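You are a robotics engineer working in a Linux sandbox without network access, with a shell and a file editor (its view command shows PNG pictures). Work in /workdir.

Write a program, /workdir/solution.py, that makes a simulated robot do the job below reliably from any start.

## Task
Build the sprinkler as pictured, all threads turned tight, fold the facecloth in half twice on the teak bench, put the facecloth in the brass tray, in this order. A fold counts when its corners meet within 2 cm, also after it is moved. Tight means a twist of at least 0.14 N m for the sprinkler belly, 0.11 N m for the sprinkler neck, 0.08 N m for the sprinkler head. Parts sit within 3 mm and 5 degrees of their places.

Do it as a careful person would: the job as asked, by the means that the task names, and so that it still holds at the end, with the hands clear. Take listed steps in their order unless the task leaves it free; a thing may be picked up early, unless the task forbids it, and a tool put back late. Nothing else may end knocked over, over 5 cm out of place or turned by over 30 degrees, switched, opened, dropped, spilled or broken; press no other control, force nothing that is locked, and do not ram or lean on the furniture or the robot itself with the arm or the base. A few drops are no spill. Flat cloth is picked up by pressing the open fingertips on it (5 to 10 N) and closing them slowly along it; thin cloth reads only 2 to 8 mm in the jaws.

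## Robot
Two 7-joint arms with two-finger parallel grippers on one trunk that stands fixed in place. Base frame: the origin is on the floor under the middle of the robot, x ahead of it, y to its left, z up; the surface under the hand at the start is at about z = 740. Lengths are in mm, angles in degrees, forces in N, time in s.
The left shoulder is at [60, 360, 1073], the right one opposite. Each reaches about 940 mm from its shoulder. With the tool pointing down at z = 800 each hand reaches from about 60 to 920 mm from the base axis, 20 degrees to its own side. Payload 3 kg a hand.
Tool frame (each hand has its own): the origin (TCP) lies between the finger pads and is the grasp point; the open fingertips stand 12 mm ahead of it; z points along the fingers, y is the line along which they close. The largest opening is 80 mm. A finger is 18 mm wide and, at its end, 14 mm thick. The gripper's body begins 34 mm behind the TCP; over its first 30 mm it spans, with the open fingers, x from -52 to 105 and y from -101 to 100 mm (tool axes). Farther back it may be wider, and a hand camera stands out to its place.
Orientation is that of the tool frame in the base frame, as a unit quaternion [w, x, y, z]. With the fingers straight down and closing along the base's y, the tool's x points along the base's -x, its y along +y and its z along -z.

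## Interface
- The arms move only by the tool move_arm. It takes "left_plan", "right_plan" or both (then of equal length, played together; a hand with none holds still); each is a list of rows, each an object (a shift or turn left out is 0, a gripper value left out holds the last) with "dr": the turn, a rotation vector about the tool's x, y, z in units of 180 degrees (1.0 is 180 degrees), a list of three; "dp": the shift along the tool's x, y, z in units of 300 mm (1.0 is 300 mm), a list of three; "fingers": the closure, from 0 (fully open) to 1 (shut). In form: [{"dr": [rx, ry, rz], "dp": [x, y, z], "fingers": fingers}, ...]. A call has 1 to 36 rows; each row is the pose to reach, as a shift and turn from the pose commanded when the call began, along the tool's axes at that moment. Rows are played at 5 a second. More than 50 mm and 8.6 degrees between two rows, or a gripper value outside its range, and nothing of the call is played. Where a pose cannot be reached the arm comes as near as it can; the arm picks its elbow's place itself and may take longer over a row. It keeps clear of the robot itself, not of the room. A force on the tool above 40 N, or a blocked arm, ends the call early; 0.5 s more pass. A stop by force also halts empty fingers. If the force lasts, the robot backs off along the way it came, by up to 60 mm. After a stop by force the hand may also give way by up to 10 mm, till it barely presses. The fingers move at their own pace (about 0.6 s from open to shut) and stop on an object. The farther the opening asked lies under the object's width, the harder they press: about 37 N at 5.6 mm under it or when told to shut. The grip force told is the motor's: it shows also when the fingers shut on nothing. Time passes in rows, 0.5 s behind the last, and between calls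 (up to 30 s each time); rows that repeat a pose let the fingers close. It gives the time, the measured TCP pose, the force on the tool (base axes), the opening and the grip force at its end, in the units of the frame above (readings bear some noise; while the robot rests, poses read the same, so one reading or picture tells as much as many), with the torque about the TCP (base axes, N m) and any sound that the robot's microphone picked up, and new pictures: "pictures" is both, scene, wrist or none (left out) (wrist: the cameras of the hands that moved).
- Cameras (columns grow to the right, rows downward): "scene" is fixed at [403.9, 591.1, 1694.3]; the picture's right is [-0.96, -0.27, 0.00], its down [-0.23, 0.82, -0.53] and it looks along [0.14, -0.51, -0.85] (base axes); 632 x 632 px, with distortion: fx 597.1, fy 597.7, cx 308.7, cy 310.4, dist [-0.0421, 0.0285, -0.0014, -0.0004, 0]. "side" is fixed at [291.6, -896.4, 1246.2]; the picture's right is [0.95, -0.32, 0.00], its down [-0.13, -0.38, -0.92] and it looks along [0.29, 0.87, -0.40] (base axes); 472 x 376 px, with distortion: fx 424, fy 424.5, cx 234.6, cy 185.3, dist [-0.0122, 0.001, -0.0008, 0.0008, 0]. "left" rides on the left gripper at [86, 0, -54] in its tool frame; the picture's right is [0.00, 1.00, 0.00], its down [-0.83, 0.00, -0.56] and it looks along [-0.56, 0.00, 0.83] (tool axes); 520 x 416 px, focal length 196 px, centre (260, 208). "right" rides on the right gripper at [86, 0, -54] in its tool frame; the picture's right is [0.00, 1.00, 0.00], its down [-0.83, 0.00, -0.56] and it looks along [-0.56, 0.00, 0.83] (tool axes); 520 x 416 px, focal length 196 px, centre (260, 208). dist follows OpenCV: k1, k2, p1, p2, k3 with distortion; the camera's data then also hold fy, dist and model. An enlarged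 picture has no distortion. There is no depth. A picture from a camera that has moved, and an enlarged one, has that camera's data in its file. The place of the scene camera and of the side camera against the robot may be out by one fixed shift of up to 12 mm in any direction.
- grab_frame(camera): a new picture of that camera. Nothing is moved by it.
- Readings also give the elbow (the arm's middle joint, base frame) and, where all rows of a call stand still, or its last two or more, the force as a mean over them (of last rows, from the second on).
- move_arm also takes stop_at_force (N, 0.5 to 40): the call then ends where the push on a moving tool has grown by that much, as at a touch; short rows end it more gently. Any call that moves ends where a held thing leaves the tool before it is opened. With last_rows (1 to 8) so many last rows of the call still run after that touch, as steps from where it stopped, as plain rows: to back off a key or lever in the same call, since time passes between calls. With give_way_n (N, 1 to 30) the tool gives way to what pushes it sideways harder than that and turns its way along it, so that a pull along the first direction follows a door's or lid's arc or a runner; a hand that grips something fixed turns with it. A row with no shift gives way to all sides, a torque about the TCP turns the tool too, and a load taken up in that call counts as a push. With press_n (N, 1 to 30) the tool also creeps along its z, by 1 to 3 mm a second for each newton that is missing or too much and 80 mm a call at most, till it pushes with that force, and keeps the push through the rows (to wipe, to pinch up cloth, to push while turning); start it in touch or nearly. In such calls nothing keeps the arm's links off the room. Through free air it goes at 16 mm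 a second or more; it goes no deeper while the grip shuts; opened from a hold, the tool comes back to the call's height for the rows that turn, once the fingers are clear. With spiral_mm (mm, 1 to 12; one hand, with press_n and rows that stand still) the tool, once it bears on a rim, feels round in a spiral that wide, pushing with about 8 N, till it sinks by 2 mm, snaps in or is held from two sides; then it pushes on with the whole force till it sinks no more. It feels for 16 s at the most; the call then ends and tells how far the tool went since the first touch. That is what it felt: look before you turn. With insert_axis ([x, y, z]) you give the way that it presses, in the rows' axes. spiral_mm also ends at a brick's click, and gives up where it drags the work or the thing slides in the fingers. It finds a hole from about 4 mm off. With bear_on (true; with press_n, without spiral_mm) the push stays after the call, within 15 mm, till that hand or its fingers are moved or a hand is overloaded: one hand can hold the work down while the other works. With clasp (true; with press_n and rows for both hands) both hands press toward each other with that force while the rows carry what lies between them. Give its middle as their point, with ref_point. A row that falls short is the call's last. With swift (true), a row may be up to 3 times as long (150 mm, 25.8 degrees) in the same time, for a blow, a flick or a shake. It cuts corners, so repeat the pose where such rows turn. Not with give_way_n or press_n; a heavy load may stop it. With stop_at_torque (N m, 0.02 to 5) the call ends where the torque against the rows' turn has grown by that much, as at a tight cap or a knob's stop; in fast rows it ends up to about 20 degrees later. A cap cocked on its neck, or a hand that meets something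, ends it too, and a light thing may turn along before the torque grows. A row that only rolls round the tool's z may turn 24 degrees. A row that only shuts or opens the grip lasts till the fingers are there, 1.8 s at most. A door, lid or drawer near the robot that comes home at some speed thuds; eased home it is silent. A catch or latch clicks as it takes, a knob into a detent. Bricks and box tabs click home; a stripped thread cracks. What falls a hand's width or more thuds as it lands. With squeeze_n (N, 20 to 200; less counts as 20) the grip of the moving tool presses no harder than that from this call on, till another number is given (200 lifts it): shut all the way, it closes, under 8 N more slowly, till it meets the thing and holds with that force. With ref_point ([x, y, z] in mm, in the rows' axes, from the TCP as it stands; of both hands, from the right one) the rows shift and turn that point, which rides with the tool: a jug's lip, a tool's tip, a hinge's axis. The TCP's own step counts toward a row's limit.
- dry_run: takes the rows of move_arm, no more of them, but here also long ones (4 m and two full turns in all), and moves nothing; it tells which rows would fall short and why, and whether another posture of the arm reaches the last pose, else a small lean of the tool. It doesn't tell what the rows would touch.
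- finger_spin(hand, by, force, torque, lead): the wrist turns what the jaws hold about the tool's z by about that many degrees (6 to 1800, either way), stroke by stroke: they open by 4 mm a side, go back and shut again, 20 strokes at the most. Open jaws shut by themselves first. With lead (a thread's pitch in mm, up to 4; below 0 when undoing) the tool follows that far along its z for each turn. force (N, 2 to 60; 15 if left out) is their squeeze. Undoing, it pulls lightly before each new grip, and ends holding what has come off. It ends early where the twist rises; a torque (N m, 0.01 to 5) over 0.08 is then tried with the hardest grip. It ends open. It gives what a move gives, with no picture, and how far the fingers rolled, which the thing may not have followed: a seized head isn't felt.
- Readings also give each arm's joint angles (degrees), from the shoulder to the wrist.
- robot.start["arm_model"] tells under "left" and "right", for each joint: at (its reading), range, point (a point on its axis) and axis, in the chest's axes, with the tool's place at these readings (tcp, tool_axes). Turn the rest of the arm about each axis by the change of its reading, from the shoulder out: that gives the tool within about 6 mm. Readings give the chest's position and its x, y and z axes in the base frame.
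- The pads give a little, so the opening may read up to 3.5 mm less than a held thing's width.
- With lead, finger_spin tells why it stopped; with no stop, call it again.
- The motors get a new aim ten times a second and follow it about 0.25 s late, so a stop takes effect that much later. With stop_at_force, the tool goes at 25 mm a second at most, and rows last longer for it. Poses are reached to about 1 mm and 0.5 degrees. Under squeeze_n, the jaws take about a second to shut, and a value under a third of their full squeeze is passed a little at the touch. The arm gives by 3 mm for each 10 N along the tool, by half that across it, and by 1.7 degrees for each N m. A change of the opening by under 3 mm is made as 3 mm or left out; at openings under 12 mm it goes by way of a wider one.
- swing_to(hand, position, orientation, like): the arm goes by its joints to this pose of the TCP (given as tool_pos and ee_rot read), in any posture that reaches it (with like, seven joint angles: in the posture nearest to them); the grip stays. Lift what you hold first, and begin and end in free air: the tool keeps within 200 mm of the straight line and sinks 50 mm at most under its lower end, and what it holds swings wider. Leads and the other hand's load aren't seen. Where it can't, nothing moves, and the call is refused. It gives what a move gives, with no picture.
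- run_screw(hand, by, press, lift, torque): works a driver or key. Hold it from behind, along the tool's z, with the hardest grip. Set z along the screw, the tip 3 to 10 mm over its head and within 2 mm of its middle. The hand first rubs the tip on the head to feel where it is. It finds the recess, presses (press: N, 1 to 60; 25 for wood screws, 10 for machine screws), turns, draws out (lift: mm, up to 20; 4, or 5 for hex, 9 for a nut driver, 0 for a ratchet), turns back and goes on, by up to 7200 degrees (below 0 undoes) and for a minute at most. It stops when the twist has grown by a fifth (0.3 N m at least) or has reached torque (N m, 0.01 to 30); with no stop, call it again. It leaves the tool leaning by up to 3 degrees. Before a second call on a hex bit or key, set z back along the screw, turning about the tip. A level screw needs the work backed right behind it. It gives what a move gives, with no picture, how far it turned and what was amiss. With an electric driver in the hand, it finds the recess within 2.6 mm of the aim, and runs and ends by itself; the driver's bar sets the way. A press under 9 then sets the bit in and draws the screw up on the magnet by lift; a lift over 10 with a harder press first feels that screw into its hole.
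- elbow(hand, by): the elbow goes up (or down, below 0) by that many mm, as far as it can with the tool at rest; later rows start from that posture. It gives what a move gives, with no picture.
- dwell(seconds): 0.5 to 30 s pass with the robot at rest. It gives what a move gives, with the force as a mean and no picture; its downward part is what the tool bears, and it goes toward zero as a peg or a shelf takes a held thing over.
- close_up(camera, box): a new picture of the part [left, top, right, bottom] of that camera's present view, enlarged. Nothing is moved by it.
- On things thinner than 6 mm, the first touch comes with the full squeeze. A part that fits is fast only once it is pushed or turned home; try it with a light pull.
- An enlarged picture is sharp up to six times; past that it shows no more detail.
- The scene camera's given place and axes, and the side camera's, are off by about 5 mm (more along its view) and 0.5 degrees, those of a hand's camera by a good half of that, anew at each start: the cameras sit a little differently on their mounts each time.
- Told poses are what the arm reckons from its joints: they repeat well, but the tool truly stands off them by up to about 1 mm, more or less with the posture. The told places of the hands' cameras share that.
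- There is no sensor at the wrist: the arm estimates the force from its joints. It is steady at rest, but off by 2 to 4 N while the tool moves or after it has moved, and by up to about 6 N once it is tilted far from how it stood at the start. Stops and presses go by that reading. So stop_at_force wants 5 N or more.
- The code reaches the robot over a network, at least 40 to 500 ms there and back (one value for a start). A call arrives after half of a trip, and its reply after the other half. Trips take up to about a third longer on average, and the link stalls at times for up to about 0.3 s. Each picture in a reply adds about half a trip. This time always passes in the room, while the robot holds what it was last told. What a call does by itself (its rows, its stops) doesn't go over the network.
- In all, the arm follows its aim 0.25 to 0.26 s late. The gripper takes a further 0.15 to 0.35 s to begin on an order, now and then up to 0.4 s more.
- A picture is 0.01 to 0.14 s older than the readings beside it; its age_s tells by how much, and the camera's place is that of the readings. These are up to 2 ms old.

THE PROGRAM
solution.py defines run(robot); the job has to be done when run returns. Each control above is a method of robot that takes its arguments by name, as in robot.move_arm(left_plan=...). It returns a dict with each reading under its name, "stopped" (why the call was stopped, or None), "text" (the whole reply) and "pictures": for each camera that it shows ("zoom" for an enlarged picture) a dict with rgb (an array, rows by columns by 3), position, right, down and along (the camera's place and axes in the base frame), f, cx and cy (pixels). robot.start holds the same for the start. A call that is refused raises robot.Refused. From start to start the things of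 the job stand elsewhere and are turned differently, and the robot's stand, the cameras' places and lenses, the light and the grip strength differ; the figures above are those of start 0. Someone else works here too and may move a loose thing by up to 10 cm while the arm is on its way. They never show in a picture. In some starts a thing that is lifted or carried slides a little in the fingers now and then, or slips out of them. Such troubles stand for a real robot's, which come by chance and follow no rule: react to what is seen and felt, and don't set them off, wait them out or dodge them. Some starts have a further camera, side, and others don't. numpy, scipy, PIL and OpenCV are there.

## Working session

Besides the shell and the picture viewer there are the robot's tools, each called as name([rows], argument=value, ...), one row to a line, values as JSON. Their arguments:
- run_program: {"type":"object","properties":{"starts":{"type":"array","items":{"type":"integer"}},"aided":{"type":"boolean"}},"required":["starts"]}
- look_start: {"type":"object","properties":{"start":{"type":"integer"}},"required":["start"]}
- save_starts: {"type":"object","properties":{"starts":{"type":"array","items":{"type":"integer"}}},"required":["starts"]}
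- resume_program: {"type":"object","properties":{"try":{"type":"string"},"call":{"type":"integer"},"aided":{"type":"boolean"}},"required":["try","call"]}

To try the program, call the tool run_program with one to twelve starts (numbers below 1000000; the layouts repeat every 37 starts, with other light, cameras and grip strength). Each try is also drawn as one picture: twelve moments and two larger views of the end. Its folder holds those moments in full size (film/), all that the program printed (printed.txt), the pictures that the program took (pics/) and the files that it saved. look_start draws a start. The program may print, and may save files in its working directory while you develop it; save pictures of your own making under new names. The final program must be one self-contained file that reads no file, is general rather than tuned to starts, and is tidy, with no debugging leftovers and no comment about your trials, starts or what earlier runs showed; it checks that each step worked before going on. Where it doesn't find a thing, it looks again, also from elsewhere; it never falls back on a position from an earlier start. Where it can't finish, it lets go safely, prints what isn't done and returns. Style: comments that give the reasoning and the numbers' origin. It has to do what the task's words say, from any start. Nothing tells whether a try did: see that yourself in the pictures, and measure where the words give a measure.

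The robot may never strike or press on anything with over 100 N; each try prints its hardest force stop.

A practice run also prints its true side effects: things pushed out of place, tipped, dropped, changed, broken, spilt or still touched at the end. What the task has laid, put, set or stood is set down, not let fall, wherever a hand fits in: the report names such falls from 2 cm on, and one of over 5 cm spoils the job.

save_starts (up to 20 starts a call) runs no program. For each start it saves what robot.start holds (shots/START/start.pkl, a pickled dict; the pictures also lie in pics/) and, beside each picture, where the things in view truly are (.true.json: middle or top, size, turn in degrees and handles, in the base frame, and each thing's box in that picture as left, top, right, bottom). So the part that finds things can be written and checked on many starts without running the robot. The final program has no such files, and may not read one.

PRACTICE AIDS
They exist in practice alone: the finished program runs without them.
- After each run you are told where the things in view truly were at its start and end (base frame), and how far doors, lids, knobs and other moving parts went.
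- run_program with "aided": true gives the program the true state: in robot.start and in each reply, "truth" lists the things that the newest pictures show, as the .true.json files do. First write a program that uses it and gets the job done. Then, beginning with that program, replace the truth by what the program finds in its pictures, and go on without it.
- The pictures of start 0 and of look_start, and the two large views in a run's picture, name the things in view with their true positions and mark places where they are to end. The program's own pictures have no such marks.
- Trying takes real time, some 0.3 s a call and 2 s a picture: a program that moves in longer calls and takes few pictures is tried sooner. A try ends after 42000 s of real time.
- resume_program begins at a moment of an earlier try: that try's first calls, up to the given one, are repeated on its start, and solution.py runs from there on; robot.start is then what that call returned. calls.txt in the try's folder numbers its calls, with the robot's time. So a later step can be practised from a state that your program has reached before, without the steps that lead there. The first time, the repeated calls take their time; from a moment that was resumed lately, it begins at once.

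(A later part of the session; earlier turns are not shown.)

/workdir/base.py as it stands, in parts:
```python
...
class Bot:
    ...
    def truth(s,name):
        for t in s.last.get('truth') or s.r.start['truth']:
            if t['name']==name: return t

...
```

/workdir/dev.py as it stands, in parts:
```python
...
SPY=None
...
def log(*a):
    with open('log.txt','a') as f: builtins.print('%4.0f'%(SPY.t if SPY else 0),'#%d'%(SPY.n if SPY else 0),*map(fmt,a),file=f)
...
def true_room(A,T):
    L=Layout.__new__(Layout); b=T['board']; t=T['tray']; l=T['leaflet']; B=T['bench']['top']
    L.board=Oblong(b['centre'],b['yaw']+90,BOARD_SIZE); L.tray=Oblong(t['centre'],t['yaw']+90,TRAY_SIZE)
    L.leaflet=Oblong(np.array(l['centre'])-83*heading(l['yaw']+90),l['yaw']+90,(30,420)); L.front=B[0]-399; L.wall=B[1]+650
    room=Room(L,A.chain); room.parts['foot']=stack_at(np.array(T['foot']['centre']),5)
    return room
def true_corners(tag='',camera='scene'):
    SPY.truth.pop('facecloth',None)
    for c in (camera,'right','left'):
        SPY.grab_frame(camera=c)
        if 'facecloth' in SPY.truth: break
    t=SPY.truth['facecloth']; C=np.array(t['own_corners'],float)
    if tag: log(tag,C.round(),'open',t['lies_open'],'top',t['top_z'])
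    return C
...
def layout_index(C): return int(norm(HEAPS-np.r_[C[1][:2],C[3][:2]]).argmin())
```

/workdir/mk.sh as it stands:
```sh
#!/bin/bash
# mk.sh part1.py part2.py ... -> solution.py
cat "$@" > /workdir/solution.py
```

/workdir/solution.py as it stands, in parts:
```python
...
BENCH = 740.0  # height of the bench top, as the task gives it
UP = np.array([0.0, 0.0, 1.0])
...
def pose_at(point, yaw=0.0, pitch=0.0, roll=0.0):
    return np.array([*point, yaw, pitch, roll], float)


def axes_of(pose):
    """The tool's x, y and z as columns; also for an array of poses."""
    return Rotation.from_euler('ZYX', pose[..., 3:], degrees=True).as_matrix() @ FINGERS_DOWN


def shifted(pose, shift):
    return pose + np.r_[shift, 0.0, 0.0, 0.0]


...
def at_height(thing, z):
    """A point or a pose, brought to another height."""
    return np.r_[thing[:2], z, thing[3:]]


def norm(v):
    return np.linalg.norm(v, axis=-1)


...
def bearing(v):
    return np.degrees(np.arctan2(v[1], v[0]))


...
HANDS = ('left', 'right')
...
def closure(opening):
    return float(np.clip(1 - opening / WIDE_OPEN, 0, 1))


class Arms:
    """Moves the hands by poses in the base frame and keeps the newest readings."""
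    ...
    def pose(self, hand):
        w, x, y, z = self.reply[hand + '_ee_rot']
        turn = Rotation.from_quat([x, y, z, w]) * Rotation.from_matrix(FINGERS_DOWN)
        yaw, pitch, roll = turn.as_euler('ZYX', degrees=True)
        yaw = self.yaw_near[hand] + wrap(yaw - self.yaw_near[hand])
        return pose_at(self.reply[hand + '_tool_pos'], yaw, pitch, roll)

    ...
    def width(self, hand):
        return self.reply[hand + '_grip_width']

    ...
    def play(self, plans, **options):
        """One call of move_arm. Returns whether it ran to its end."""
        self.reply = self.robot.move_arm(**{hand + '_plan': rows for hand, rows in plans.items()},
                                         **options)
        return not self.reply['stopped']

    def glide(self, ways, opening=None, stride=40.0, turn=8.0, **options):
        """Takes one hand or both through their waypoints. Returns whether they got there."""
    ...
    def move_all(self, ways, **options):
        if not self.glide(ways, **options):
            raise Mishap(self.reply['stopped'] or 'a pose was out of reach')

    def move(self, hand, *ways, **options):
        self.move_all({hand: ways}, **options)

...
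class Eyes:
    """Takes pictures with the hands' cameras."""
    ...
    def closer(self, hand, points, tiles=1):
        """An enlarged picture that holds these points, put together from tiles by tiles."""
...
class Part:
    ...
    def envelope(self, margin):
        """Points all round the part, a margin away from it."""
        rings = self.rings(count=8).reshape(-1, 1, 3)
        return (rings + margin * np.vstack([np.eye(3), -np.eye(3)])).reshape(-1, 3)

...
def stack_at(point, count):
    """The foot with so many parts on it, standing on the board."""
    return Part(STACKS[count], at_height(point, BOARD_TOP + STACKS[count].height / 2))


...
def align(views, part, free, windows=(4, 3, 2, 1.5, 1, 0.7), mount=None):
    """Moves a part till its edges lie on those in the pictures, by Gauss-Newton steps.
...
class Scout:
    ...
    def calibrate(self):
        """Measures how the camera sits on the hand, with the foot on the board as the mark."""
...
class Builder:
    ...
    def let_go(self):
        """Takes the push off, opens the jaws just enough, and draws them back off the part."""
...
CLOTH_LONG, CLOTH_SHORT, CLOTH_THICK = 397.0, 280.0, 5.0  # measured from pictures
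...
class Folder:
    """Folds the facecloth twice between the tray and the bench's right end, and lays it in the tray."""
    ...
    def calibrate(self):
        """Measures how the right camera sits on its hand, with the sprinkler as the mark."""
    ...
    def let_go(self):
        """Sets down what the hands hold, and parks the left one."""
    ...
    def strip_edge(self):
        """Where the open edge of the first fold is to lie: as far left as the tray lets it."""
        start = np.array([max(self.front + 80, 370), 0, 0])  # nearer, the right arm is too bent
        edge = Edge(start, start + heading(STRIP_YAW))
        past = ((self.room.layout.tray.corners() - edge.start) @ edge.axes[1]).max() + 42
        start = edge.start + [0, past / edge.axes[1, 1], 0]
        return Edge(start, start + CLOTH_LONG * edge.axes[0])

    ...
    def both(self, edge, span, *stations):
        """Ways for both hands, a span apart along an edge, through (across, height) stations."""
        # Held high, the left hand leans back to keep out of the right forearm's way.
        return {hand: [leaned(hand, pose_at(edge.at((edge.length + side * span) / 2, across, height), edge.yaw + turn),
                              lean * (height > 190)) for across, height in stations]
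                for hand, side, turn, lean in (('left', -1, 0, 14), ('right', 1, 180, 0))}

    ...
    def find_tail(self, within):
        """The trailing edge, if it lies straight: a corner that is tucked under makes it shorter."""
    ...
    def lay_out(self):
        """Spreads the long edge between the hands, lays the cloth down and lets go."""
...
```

run_program(starts=[28,10,25,4,5,3], aided=true)

```text
start 28: the program ran to its end; ended at 167 s after 58 calls; force stops 0; side effects: face towel is still touched; picture: runs/038_start28/film.png
truly, at the start (base frame, mm): sprinkler foot middle [608.0, 149.0, 769.0], turned -88.0 degrees; sieve thimble middle [441.0, 326.0, 752.0], turned 93.0 degrees; petal collar middle [500.0, 202.0, 755.0], turned 129.0 degrees; sprinkler belly middle [706.0, 241.0, 776.0], turned -84.0 degrees; sprinkler neck middle [602.0, 255.0, 761.0], turned 78.0 degrees; sprinkler head middle [527.0, 62.0, 753.0], turned 100.0 degrees; facecloth middle [663.0, -466.0, 762.0], its own corners [[642.0, -361.0, 770.0], [731.0, -375.0, 743.0], [721.0, -416.0, 749.0], [546.0, -491.0, 748.0]], 26% lying open; teak bench top [783.0, 78.0, 740.0], turned -90.0 degrees; towel tray top [603.0, -103.0, 744.0], turned -104.0 degrees; sprinkler board middle [586.0, 211.0, 745.0], turned -88.0 degrees; brass tray middle [603.0, -103.0, 749.0], turned -104.0 degrees; sprinkler leaflet middle [904.0, 132.0, 873.0], turned -94.0 degrees
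truly, at the end (base frame, mm): sprinkler foot middle [608.0, 149.0, 769.0], turned -88.0 degrees; sieve thimble middle [441.0, 326.0, 752.0], turned 93.0 degrees; petal collar middle [500.0, 202.0, 755.0], turned 129.0 degrees; sprinkler belly middle [706.0, 241.0, 776.0], turned -84.0 degrees; sprinkler neck middle [602.0, 255.0, 761.0], turned 78.0 degrees; sprinkler head middle [527.0, 62.0, 753.0], turned 100.0 degrees; facecloth middle [647.0, -413.0, 765.0], its own corners [[743.0, -442.0, 743.0], [794.0, -497.0, 844.0], [616.0, -370.0, 743.0], [418.0, -354.0, 756.0]], 42% lying open; teak bench top [783.0, 78.0, 740.0], turned -90.0 degrees; towel tray top [603.0, -103.0, 744.0], turned -104.0 degrees; brass tray middle [603.0, -103.0, 749.0], turned -104.0 degrees; yellow t-shirt middle [801.0, -928.0, 766.0], its own corners (two of the hem, then the upper outer ends) [[818.0, -936.0, 741.0], [784.0, -878.0, 741.0], [762.0, -841.0, 745.0], [867.0, -1001.0, 741.0]], the middle of its top edge [800.0, -813.0, 741.0], 24% lying open
Facecloth: it slipped from a hand
Facecloth: a pose was out of reach

start 10: the program ran to its end; ended at 161 s after 57 calls; force stops 0; side effects: face towel is still touched; picture: runs/038_start10/film.png
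truly, at the start (base frame, mm): sprinkler foot middle [508.0, 195.0, 769.0], turned -90.0 degrees; sieve thimble middle [374.0, 358.0, 762.0], turned 14.0 degrees; petal collar middle [423.0, 178.0, 755.0], turned 12.0 degrees; sprinkler belly middle [605.0, 258.0, 776.0], turned 52.0 degrees; sprinkler neck middle [510.0, 294.0, 761.0], turned -36.0 degrees; sprinkler head middle [374.0, 280.0, 763.0], turned -147.0 degrees; facecloth middle [660.0, -343.0, 761.0], its own corners [[595.0, -261.0, 769.0], [679.0, -233.0, 743.0], [692.0, -277.0, 746.0], [563.0, -405.0, 745.0]], 27% lying open; teak bench top [683.0, 128.0, 740.0], turned -90.0 degrees; towel tray top [525.0, -38.0, 744.0], turned -89.0 degrees; sprinkler board middle [488.0, 257.0, 745.0], turned -90.0 degrees; brass tray middle [525.0, -38.0, 749.0], turned -89.0 degrees; sprinkler leaflet middle [797.0, 40.0, 873.0], turned -95.0 degrees
truly, at the end (base frame, mm): sprinkler foot middle [508.0, 195.0, 769.0], turned -90.0 degrees; sieve thimble middle [374.0, 358.0, 762.0], turned 14.0 degrees; petal collar middle [423.0, 178.0, 755.0], turned 12.0 degrees; sprinkler belly middle [605.0, 258.0, 776.0], turned 52.0 degrees; sprinkler neck middle [510.0, 294.0, 761.0], turned -36.0 degrees; sprinkler head middle [374.0, 280.0, 763.0], turned -147.0 degrees; facecloth middle [563.0, -295.0, 1031.0], its own corners [[358.0, -155.0, 1064.0], [499.0, -232.0, 941.0], [769.0, -442.0, 1076.0], [624.0, -349.0, 881.0]], 21% lying open; teak bench top [683.0, 128.0, 740.0], turned -90.0 degrees; towel tray top [525.0, -38.0, 744.0], turned -89.0 degrees; brass tray middle [525.0, -38.0, 749.0], turned -89.0 degrees
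Facecloth: a pose was out of reach
Facecloth: it slipped from a hand

start 25: the program ran to its end; ended at 162 s after 57 calls; force stops 0; side effects: face towel is still touched; picture: runs/038_start25/film.png
truly, at the start (base frame, mm): sprinkler foot middle [484.0, 198.0, 769.0], turned -126.0 degrees; sieve thimble middle [329.0, 326.0, 762.0], turned -64.0 degrees; petal collar middle [319.0, 159.0, 755.0], turned 60.0 degrees; sprinkler belly middle [508.0, 325.0, 786.0], turned -86.0 degrees; sprinkler neck middle [432.0, 328.0, 761.0], turned -98.0 degrees; sprinkler head middle [343.0, 236.0, 763.0], turned -142.0 degrees; facecloth middle [603.0, -352.0, 760.0], its own corners [[580.0, -253.0, 772.0], [670.0, -261.0, 743.0], [661.0, -296.0, 749.0], [484.0, -370.0, 751.0]], 28% lying open; teak bench top [633.0, 128.0, 740.0], turned -90.0 degrees; towel tray top [448.0, -40.0, 744.0], turned -74.0 degrees; sprinkler leaflet middle [780.0, 196.0, 873.0], turned -76.0 degrees; sprinkler board middle [412.0, 263.0, 745.0], turned -86.0 degrees; brass tray middle [448.0, -40.0, 749.0], turned -74.0 degrees
truly, at the end (base frame, mm): sprinkler foot middle [484.0, 198.0, 769.0], turned -126.0 degrees; sieve thimble middle [329.0, 326.0, 762.0], turned -64.0 degrees; petal collar middle [319.0, 159.0, 755.0], turned 60.0 degrees; sprinkler belly middle [508.0, 325.0, 786.0], turned -86.0 degrees; sprinkler neck middle [432.0, 328.0, 761.0], turned -98.0 degrees; sprinkler head middle [343.0, 236.0, 763.0], turned -142.0 degrees; facecloth middle [633.0, -511.0, 771.0], its own corners [[534.0, -471.0, 752.0], [739.0, -503.0, 743.0], [661.0, -481.0, 743.0], [480.0, -425.0, 743.0]], 28% lying open; teak bench top [633.0, 128.0, 740.0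], turned -90.0 degrees; towel tray top [448.0, -40.0, 744.0], turned -74.0 degrees; yellow t-shirt middle [651.0, -878.0, 766.0], its own corners (two of the hem, then the upper outer ends) [[668.0, -886.0, 741.0], [634.0, -828.0, 741.0], [612.0, -792.0, 745.0], [717.0, -951.0, 741.0]], the middle of its top edge [650.0, -763.0, 741.0], 24% lying open; brass tray middle [448.0, -40.0, 749.0], turned -74.0 degrees
Facecloth: it slipped from a hand
Facecloth: a pose was out of reach

start 4: the program ran to its end; ended at 73 s after 32 calls; force stops 0; side effects: none; picture: runs/038_start4/film.png
truly, at the start (base frame, mm): sprinkler foot middle [492.0, 117.0, 769.0], turned -73.0 degrees; sieve thimble middle [352.0, 147.0, 752.0], turned -178.0 degrees; petal collar middle [316.0, 86.0, 745.0], turned -83.0 degrees; sprinkler belly middle [499.0, 199.0, 776.0], turned -107.0 degrees; sprinkler neck middle [566.0, 136.0, 761.0], turned 146.0 degrees; sprinkler head middle [383.0, 317.0, 755.0], turned 179.0 degrees; facecloth middle [583.0, -523.0, 760.0], its own corners [[561.0, -424.0, 773.0], [649.0, -425.0, 743.0], [645.0, -484.0, 747.0], [464.0, -555.0, 746.0]], 29% lying open; teak bench top [683.0, 28.0, 740.0], turned -90.0 degrees; towel tray top [462.0, -83.0, 744.0], turned -91.0 degrees; sprinkler board middle [509.0, 153.0, 745.0], turned -89.0 degrees; brass tray middle [462.0, -83.0, 749.0], turned -91.0 degrees; sprinkler leaflet middle [817.0, 83.0, 873.0], turned -84.0 degrees
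truly, at the end (base frame, mm): sprinkler foot middle [492.0, 117.0, 769.0], turned -73.0 degrees; sieve thimble middle [352.0, 147.0, 752.0], turned -178.0 degrees; petal collar middle [316.0, 86.0, 745.0], turned -83.0 degrees; sprinkler belly middle [499.0, 199.0, 776.0], turned -107.0 degrees; sprinkler neck middle [566.0, 136.0, 761.0], turned 146.0 degrees; sprinkler head middle [383.0, 317.0, 755.0], turned 179.0 degrees; facecloth middle [531.0, -440.0, 752.0], its own corners [[624.0, -476.0, 743.0], [708.0, -592.0, 755.0], [497.0, -391.0, 743.0], [299.0, -381.0, 768.0]], 45% lying open; teak bench top [683.0, 28.0, 740.0], turned -90.0 degrees; towel tray top [462.0, -83.0, 744.0], turned -91.0 degrees; brass tray middle [462.0, -83.0, 749.0], turned -91.0 degrees
Facecloth: a pose was out of reach
Facecloth: there was no clear way

start 5: the program ran to its end; ended at 163 s after 67 calls; force stops 0; side effects: none; picture: runs/038_start5/film.png
truly, at the start (base frame, mm): sprinkler foot middle [505.0, 362.0, 769.0], turned -36.0 degrees; sieve thimble middle [390.0, 397.0, 762.0], turned -58.0 degrees; petal collar middle [365.0, 320.0, 755.0], turned 34.0 degrees; sprinkler belly middle [569.0, 269.0, 776.0], turned 14.0 degrees; sprinkler neck middle [384.0, 253.0, 761.0], turned 13.0 degrees; sprinkler head middle [302.0, 299.0, 763.0], turned -170.0 degrees; facecloth middle [597.0, -373.0, 760.0], its own corners [[558.0, -281.0, 775.0], [651.0, -269.0, 743.0], [641.0, -330.0, 765.0], [481.0, -411.0, 747.0]], 30% lying open; teak bench top [633.0, 178.0, 740.0], turned -90.0 degrees; towel tray top [452.0, 57.0, 744.0], turned -87.0 degrees; sprinkler leaflet middle [764.0, 133.0, 873.0], turned -81.0 degrees; sprinkler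 board middle [438.0, 307.0, 745.0], turned -90.0 degrees; brass tray middle [452.0, 57.0, 749.0], turned -87.0 degrees
truly, at the end (base frame, mm): sprinkler foot middle [505.0, 362.0, 769.0], turned -36.0 degrees; sieve thimble middle [390.0, 397.0, 762.0], turned -58.0 degrees; petal collar middle [365.0, 320.0, 755.0], turned 34.0 degrees; sprinkler belly middle [569.0, 269.0, 776.0], turned 14.0 degrees; sprinkler neck middle [384.0, 253.0, 761.0], turned 13.0 degrees; sprinkler head middle [302.0, 299.0, 763.0], turned -170.0 degrees; facecloth middle [552.0, -333.0, 750.0], its own corners [[607.0, -254.0, 752.0], [752.0, -437.0, 771.0], [454.0, -235.0, 748.0], [339.0, -251.0, 744.0]], 50% lying open; teak bench top [633.0, 178.0, 740.0], turned -90.0 degrees; towel tray top [452.0, 57.0, 744.0], turned -87.0 degrees; sprinkler board middle [438.0, 307.0, 745.0], turned -90.0 degrees; sprinkler leaflet middle [764.0, 133.0, 873.0], turned -81.0 degrees
Facecloth: the pinches missed the trailing corner
Facecloth: there was no clear way

start 3: the program ran to its end; ended at 149 s after 54 calls; force stops 0; side effects: face towel is still touched; picture: runs/038_start3/film.png
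truly, at the start (base frame, mm): sprinkler foot middle [574.0, 222.0, 769.0], turned 83.0 degrees; sieve thimble middle [436.0, 353.0, 762.0], turned -24.0 degrees; petal collar middle [395.0, 175.0, 751.0], turned -55.0 degrees; sprinkler belly middle [660.0, 301.0, 776.0], turned -102.0 degrees; sprinkler neck middle [514.0, 320.0, 761.0], turned -154.0 degrees; sprinkler head middle [405.0, 266.0, 763.0], turned -143.0 degrees; facecloth middle [720.0, -393.0, 761.0], its own corners [[650.0, -307.0, 765.0], [737.0, -280.0, 743.0], [749.0, -327.0, 748.0], [624.0, -464.0, 745.0]], 27% lying open; teak bench top [733.0, 128.0, 740.0], turned -90.0 degrees; towel tray top [544.0, -35.0, 744.0], turned -72.0 degrees; sprinkler board middle [550.0, 270.0, 745.0], turned -89.0 degrees; brass tray middle [544.0, -35.0, 749.0], turned -72.0 degrees; sprinkler leaflet middle [862.0, 198.0, 873.0], turned -86.0 degrees
truly, at the end (base frame, mm): sprinkler foot middle [574.0, 222.0, 769.0], turned 83.0 degrees; sieve thimble middle [436.0, 353.0, 762.0], turned -24.0 degrees; petal collar middle [395.0, 175.0, 751.0], turned -55.0 degrees; sprinkler belly middle [660.0, 301.0, 776.0], turned -102.0 degrees; sprinkler neck middle [514.0, 320.0, 761.0], turned -154.0 degrees; sprinkler head middle [405.0, 266.0, 763.0], turned -143.0 degrees; facecloth middle [618.0, -424.0, 767.0], its own corners [[572.0, -355.0, 743.0], [439.0, -274.0, 743.0], [749.0, -484.0, 743.0], [734.0, -532.0, 818.0]], 53% lying open; teak bench top [733.0, 128.0, 740.0], turned -90.0 degrees; towel tray top [544.0, -35.0, 744.0], turned -72.0 degrees; brass tray middle [544.0, -35.0, 749.0], turned -72.0 degrees
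Facecloth: a pose was out of reach
Facecloth: a pose was out of reach
```

```bash
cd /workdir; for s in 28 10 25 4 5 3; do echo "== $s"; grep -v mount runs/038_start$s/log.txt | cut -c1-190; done
```

```text
== 28
  20 #13   heap 12035 [734 -373.5 740] 36 0.98 layered False
  28 #16    corner [729.5 -375] 33 0.98 T 1 [2 0 3]
  44 #20   pinched right 36 z 16.4 16 w 5.1 lean 0
  67 #26   trailing [40.6 117.6 0] 55 0.6
  67 #26    T trail [[320 -1 3] [420 -9 108] [167 -68 3] [0 97 30]] max 433 open 0.4 top 125
  70 #28    corner [402.4 -358.7] 191 0.66 T 3 [-9 13 30]
  81 #32   pinched left 36 z 15.9 14.6 w 4.6 lean -16
  93 #35   stretched False 478.7 [[2.7 -3.3 -0.5] [-3.1 2.3 0.1]] [4.4 4.8]
  93 #36    T stretched [[274 -81 170] [458 -73 315] [128 -45 168] [-64 -55 335]] max 523 open 0.16 top 339
  93 #36 PRINT Facecloth: it slipped from a hand
 120 #44   heap 10686 [719 -466.5 740] -54 0.93 layered False
 129 #47    corner [714.5 -460.5] -51 0.93 T 1 [0 -2 3]
 140 #51   pinched right 36 z 16.4 16.5 w 4.4 lean 0
 164 #57   trailing [31.9 99.9 0] 0 0.87
 164 #57    T trail [[342 -25 3] [415 -9 104] [197 -11 3] [25 90 16]] max 402 open 0.42 top 130
 166 #58    ! [left hand out of reach, approached as far as the arm can: row 4 (row 4: the arm would meet the other arm; short by 15.0 mm and 4.0 degrees)]
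 166 #58 PRINT Facecloth: a pose was out of reach
== 10
  20 #13   heap 12322 [680.5 -232 740] 60 0.97 layered False
  26 #16    corner [679 -235] 60 0.97 T 1 [0 2 3]
  38 #20   pinched right 36 z 16.9 16.8 w 4.1 lean 0
  65 #26    ! [left hand out of reach, approached as far as the arm can: row 14 (row 14: the arm would meet the other arm; short by 17.0 mm and 1.0 degrees)]
  65 #26 PRINT Facecloth: a pose was out of reach
  84 #34   heap 12089 [425.5 -395.5 740] -114 0.75 layered False
  91 #37    corner [428.5 -392.5] -114 0.98 T 2 [-0 2 3]
 108 #41   pinched right 36 z 14 14.9 w 5.5 lean 0
 131 #47   trailing [-18.6 1.6 0] -20 0.95
 131 #47    T trail [[-16 4 4] [108 -85 3] [422 -1 126] [344 32 3]] max 439 open 0.45 top 128
 134 #49    corner [338.4 -216.9] 125 0.97 T 0 [1 -3 4]
 150 #53   pinched left 36 z 15.9 15.8 w 5.2 lean 0
 160 #56   stretched False 480.1 [[2.6 -2.6 0.9] [-0.6 0.1 0.1]] [5.2 5.2]
 160 #57    T stretched [[-38 -60 324] [121 -79 201] [463 -61 336] [291 -52 141]] max 501 open 0.21 top 344
 160 #57 PRINT Facecloth: it slipped from a hand
== 25
  17 #13   heap 11873 [674 -260.5 740] 36 0.98 layered False
  25 #16    corner [671 -262] 33 0.98 T 1 [-1 1 3]
  41 #20   pinched right 36 z 16.4 16.5 w 4 lean 0
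  64 #26   trailing [-0.03 67.4 0] 0 0.95
  64 #26    T trail [[350 -21 3] [423 -1 115] [166 3 3] [0 66 3]] max 428 open 0.47 top 132
  66 #28    corner [317.4 -330.2] 142 0.98 T 3 [-0 -1 3]
  83 #32   pinched left 36 z 16.5 15.6 w 5.3 lean 0
  94 #35   stretched False 480 [[4.6 -1.7 0.8] [-1.2 0.9 -0.2]] [5 4]
  94 #36    T stretched [[287 -87 160] [464 -62 324] [141 -13 190] [-37 -58 323]] max 501 open 0.25 top 342
  94 #36 PRINT Facecloth: it slipped from a hand
 114 #44   heap 21247 [806 -455.5 740] -30 0.79 layered False
 122 #47    corner [798.5 -434.5] -24 0.59 T 1 [12 -74 3]
 140 #52   pinched right 30 z 17.3 17.1 w 4.3 lean 0
 162 #57    ! [left hand out of reach, approached as far as the arm can: row 16 (row 16: the arm would meet the other arm; short by 15.0 mm and 1.0 degrees)]
 162 #57 PRINT Facecloth: a pose was out of reach
== 4
  18 #13   heap 13227 [653.5 -425 740] 36 0.97 layered False
  26 #16    corner [649 -425] 33 0.97 T 1 [0 0 3]
  38 #20   pinched right 36 z 15.8 15.2 w 4 lean 0
  61 #26   trailing [29.2 127.4 0] 60 0.7
  61 #26    T trail [[328 -2 4] [420 -6 112] [174 1 3] [5 106 28]] max 430 open 0.4 top 128
  64 #27    ! [left hand out of reach, approached as far as the arm can: row 4 (row 4: the arm would meet the other arm; short by 12.0 mm and 2.0 degrees)]
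  64 #27 PRINT Facecloth: a pose was out of reach
  73 #32 PRINT Facecloth: there was no clear way
== 5
  18 #13   heap 13528 [653 -269 740] 42 0.95 layered False
  27 #16    corner [650 -266] 39 0.98 T 1 [1 -3 3]
  38 #20   pinched right 36 z 15.9 15.4 w 0 lean 0
  47 #24    corner [648.5 -263] 45 1 T 1 [2 -2 3]
  63 #28   pinched right 36 z 15.5 15.6 w 6.2 lean 0
  86 #34   trailing [42.5 70.5 0] 15 0.94
  86 #34    T trail [[264 -70 16] [399 -1 114] [126 -3 9] [41 70 3]] max 365 open 0.48 top 127
  87 #36    corner [347.4 -241.9] 157 0.98 T 3 [1 -0 3]
  99 #40   pinched left 36 z 16 15.7 w 0 lean 0
 106 #44    corner [344.4 -246.4] 157 0.97 T 3 [-0 -1 3]
 116 #48    ! [stopped in row 7 (left hand): the held thing left the tool; the commanded pose is now the measured one]
 118 #49   pinched left 36 z 16.7 15.6 w 2.5 lean 0
 129 #53    corner [341.4 -247.9] 163 0.96 T 3 [-0 -0 4]
 140 #57   pinched left 36 z 16.1 15.9 w 0 lean 0
 146 #59 PRINT Facecloth: the pinches missed the trailing corner
 163 #67   heap 22259 [338 -246.5 740] 156 0.7 layered False
 163 #67 PRINT Facecloth: there was no clear way
== 3
  19 #13   heap 12415 [739.5 -278.5 740] 60 0.99 layered False
  25 #16    corner [739.5 -283] 60 0.97 T 1 [-2 3 3]
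  40 #20   pinched right 36 z 17.2 17.5 w 6.5 lean 0
  67 #26    ! [left hand out of reach, approached as far as the arm can: row 15 (row 15: the arm would meet the other arm; short by 28.0 mm and 2.0 degrees)]
  67 #26 PRINT Facecloth: a pose was out of reach
  84 #34   heap 10218 [619.5 -317.5 740] 6 0.68 layered False
  92 #37    corner [607.5 -311.5] 6 0.59 T 2 [-114 -74 3]
 107 #42   pinched right 30 z 24.7 23.4 w 0 lean 0
 125 #49   pinched right 40 z 18.1 19 w 6.5 lean 0
 149 #54    ! [left hand out of reach, approached as far as the arm can: row 14 (row 14: the arm would meet the other arm; short by 22.0 mm and 1.0 degrees)]
 149 #54 PRINT Facecloth: a pose was out of reach
```

```bash
cd /workdir && python3 tools/p.py 4 390 312 038_start28:26,28,36,57 038_start25:26,36 038_start4:26 038_start10:47 038_start5:36,44,53,24
```

```text
(no output)
```

View /workdir/v/a.png

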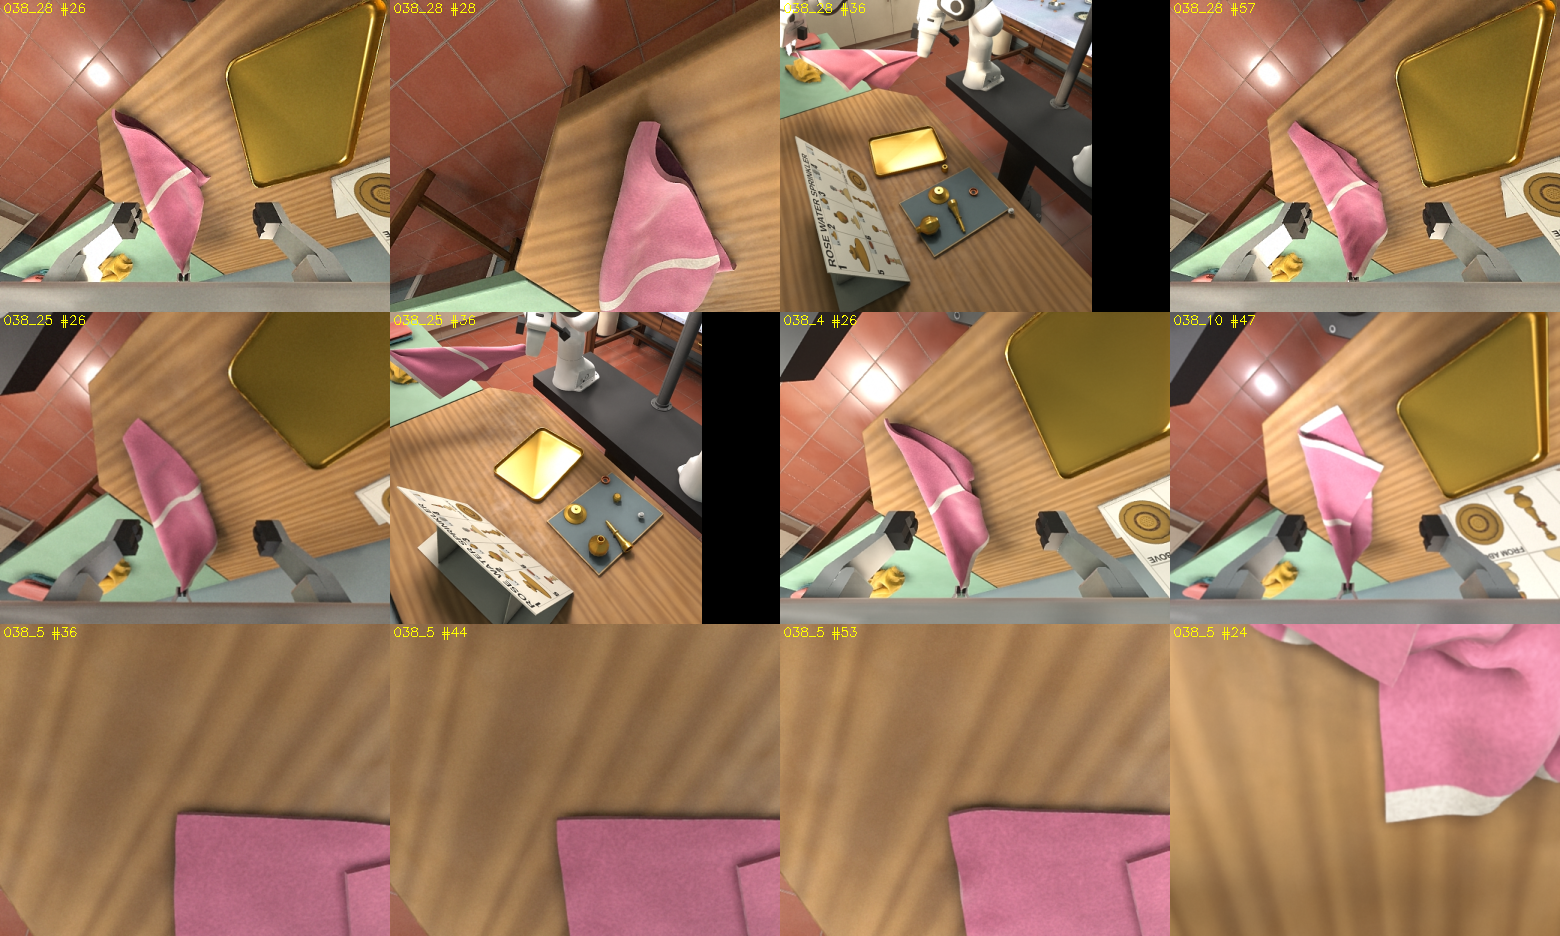

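```bash
cd /workdir && cat > e12.py <<'E'
def probe(*a): pass
def more_views(*a): pass
def dev_folder(R):
    A=Arms(R); E=Eyes(A); T=dict(R.truth)
    if 'leaflet' not in T: T['leaflet']=dict(centre=[T['board']['centre'][0]+400,T['board']['centre'][1],0],yaw=-90)
    room=true_room(A,T); foot=room.parts['foot']=stack_at(np.array(T['foot']['centre']),0)
    views=[]; spot=at_height(foot.centre+[-60,150,0],1040); b=bearing(foot.centre-spot)
    for d in (-25,25):
        A.move('left',pose_at(spot,b+d)); views.append(E.closer('left',foot.envelope(18)))
    m=np.zeros(6); align(views,foot,(0,0,0,0),(12,8,6,4,3,2,1.5,1,0.7,0.7),m); E.mount['left']=m
    return Folder(A,E,room)
VAR=[(36,18,0,7),(36,18,4,8),(44,20,3,8),(50,23,3,8),(50,23,0,8),(50,33,0,8),(60,28,2,8),(44,20,0,13),(44,20,4,13),(50,22,7,10),(44,36,0,10),(36,16,0,13)]
@guarded
def run(R):
    k0=layout_index(true_corners()); F=dev_folder(R); A=F.arms
    F.let_go(); F.calibrate(); F.lay_out(F.catch_corner(F.hang_by_corner())); E=F.strip_edge()
    for k in range(24):
        op,inset,tilt,push=v=VAR[(5*k+k0)%12]
        A.move_all(F.both(E,14,(90,150)),opening=op)
        tail=F.find_tail(30)
        if not tail: log('no tail'); return
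        P={h:F.both(tail,14,(inset,19))[h][0] for h in HANDS}
        for h in HANDS: P[h][5]=tilt*np.sign(axes_of(P[h])[:,1]@tail.axes[1]); P[h]=shifted(P[h],UP*(op/2+14)*np.sin(np.radians(max(tilt-3,0))))
        A.move_all({h:[shifted(P[h],UP*25)] for h in HANDS}); A.move_all({h:[P[h]] for h in HANDS},stride=8)
        A.play({h:[{'fingers':closure(op)}]*6 for h in HANDS},press_n=push); z0=[A.pose(h)[2]-BENCH for h in HANDS]; f0=[A.push(h) for h in HANDS]
        for _ in range(3):
            w=min(max(map(A.width,HANDS)),op); ops=np.r_[np.linspace(w,0,int(w/5)+1),[0]*4]
            if A.play({h:[{'fingers':closure(o)} for o in ops] for h in HANDS},press_n=push): break
        z1=[A.pose(h)[2]-BENCH for h in HANDS]; w1=[A.width(h) for h in HANDS]
        ins=(CLOTH_LONG-tail.length)/2+15
        A.glide(F.both(tail,15,(inset+15,70)),stride=15); w2=[A.width(h) for h in HANDS]
        SPY.grab_frame(camera='right'); C=np.array(SPY.truth['facecloth']['own_corners'],float)
        off=[(C[norm(C-A.pose(h)[:3]).argmin()]-A.pose(h)[:3])@tail.axes.T for h in HANDS]
        log('PINCH',v,'z',z0,z1,'F',f0,'w',w1,w2,'off',np.round(off))
        if min(w2)>1.5: A.glide(F.both(E,ins,(inset+5,60),(inset+12,26)),stride=15)
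        else: A.glide(F.both(tail,15,(inset+8,26)),stride=15)
        A.play({h:[{'fingers':closure(o)} for o in (12,20,30,op,op)] for h in HANDS})
        A.move_all({h:[shifted(A.pose(h),UP*50)] for h in HANDS},stride=20)
E
./mk.sh src/0*.py src/[1-6]*.py old_70_cloth_037.txt old_75_fold_037.txt dev.py e12.py && python3 -c "import ast;ast.parse(open('solution.py').read())"
```

```text
(no output)
```

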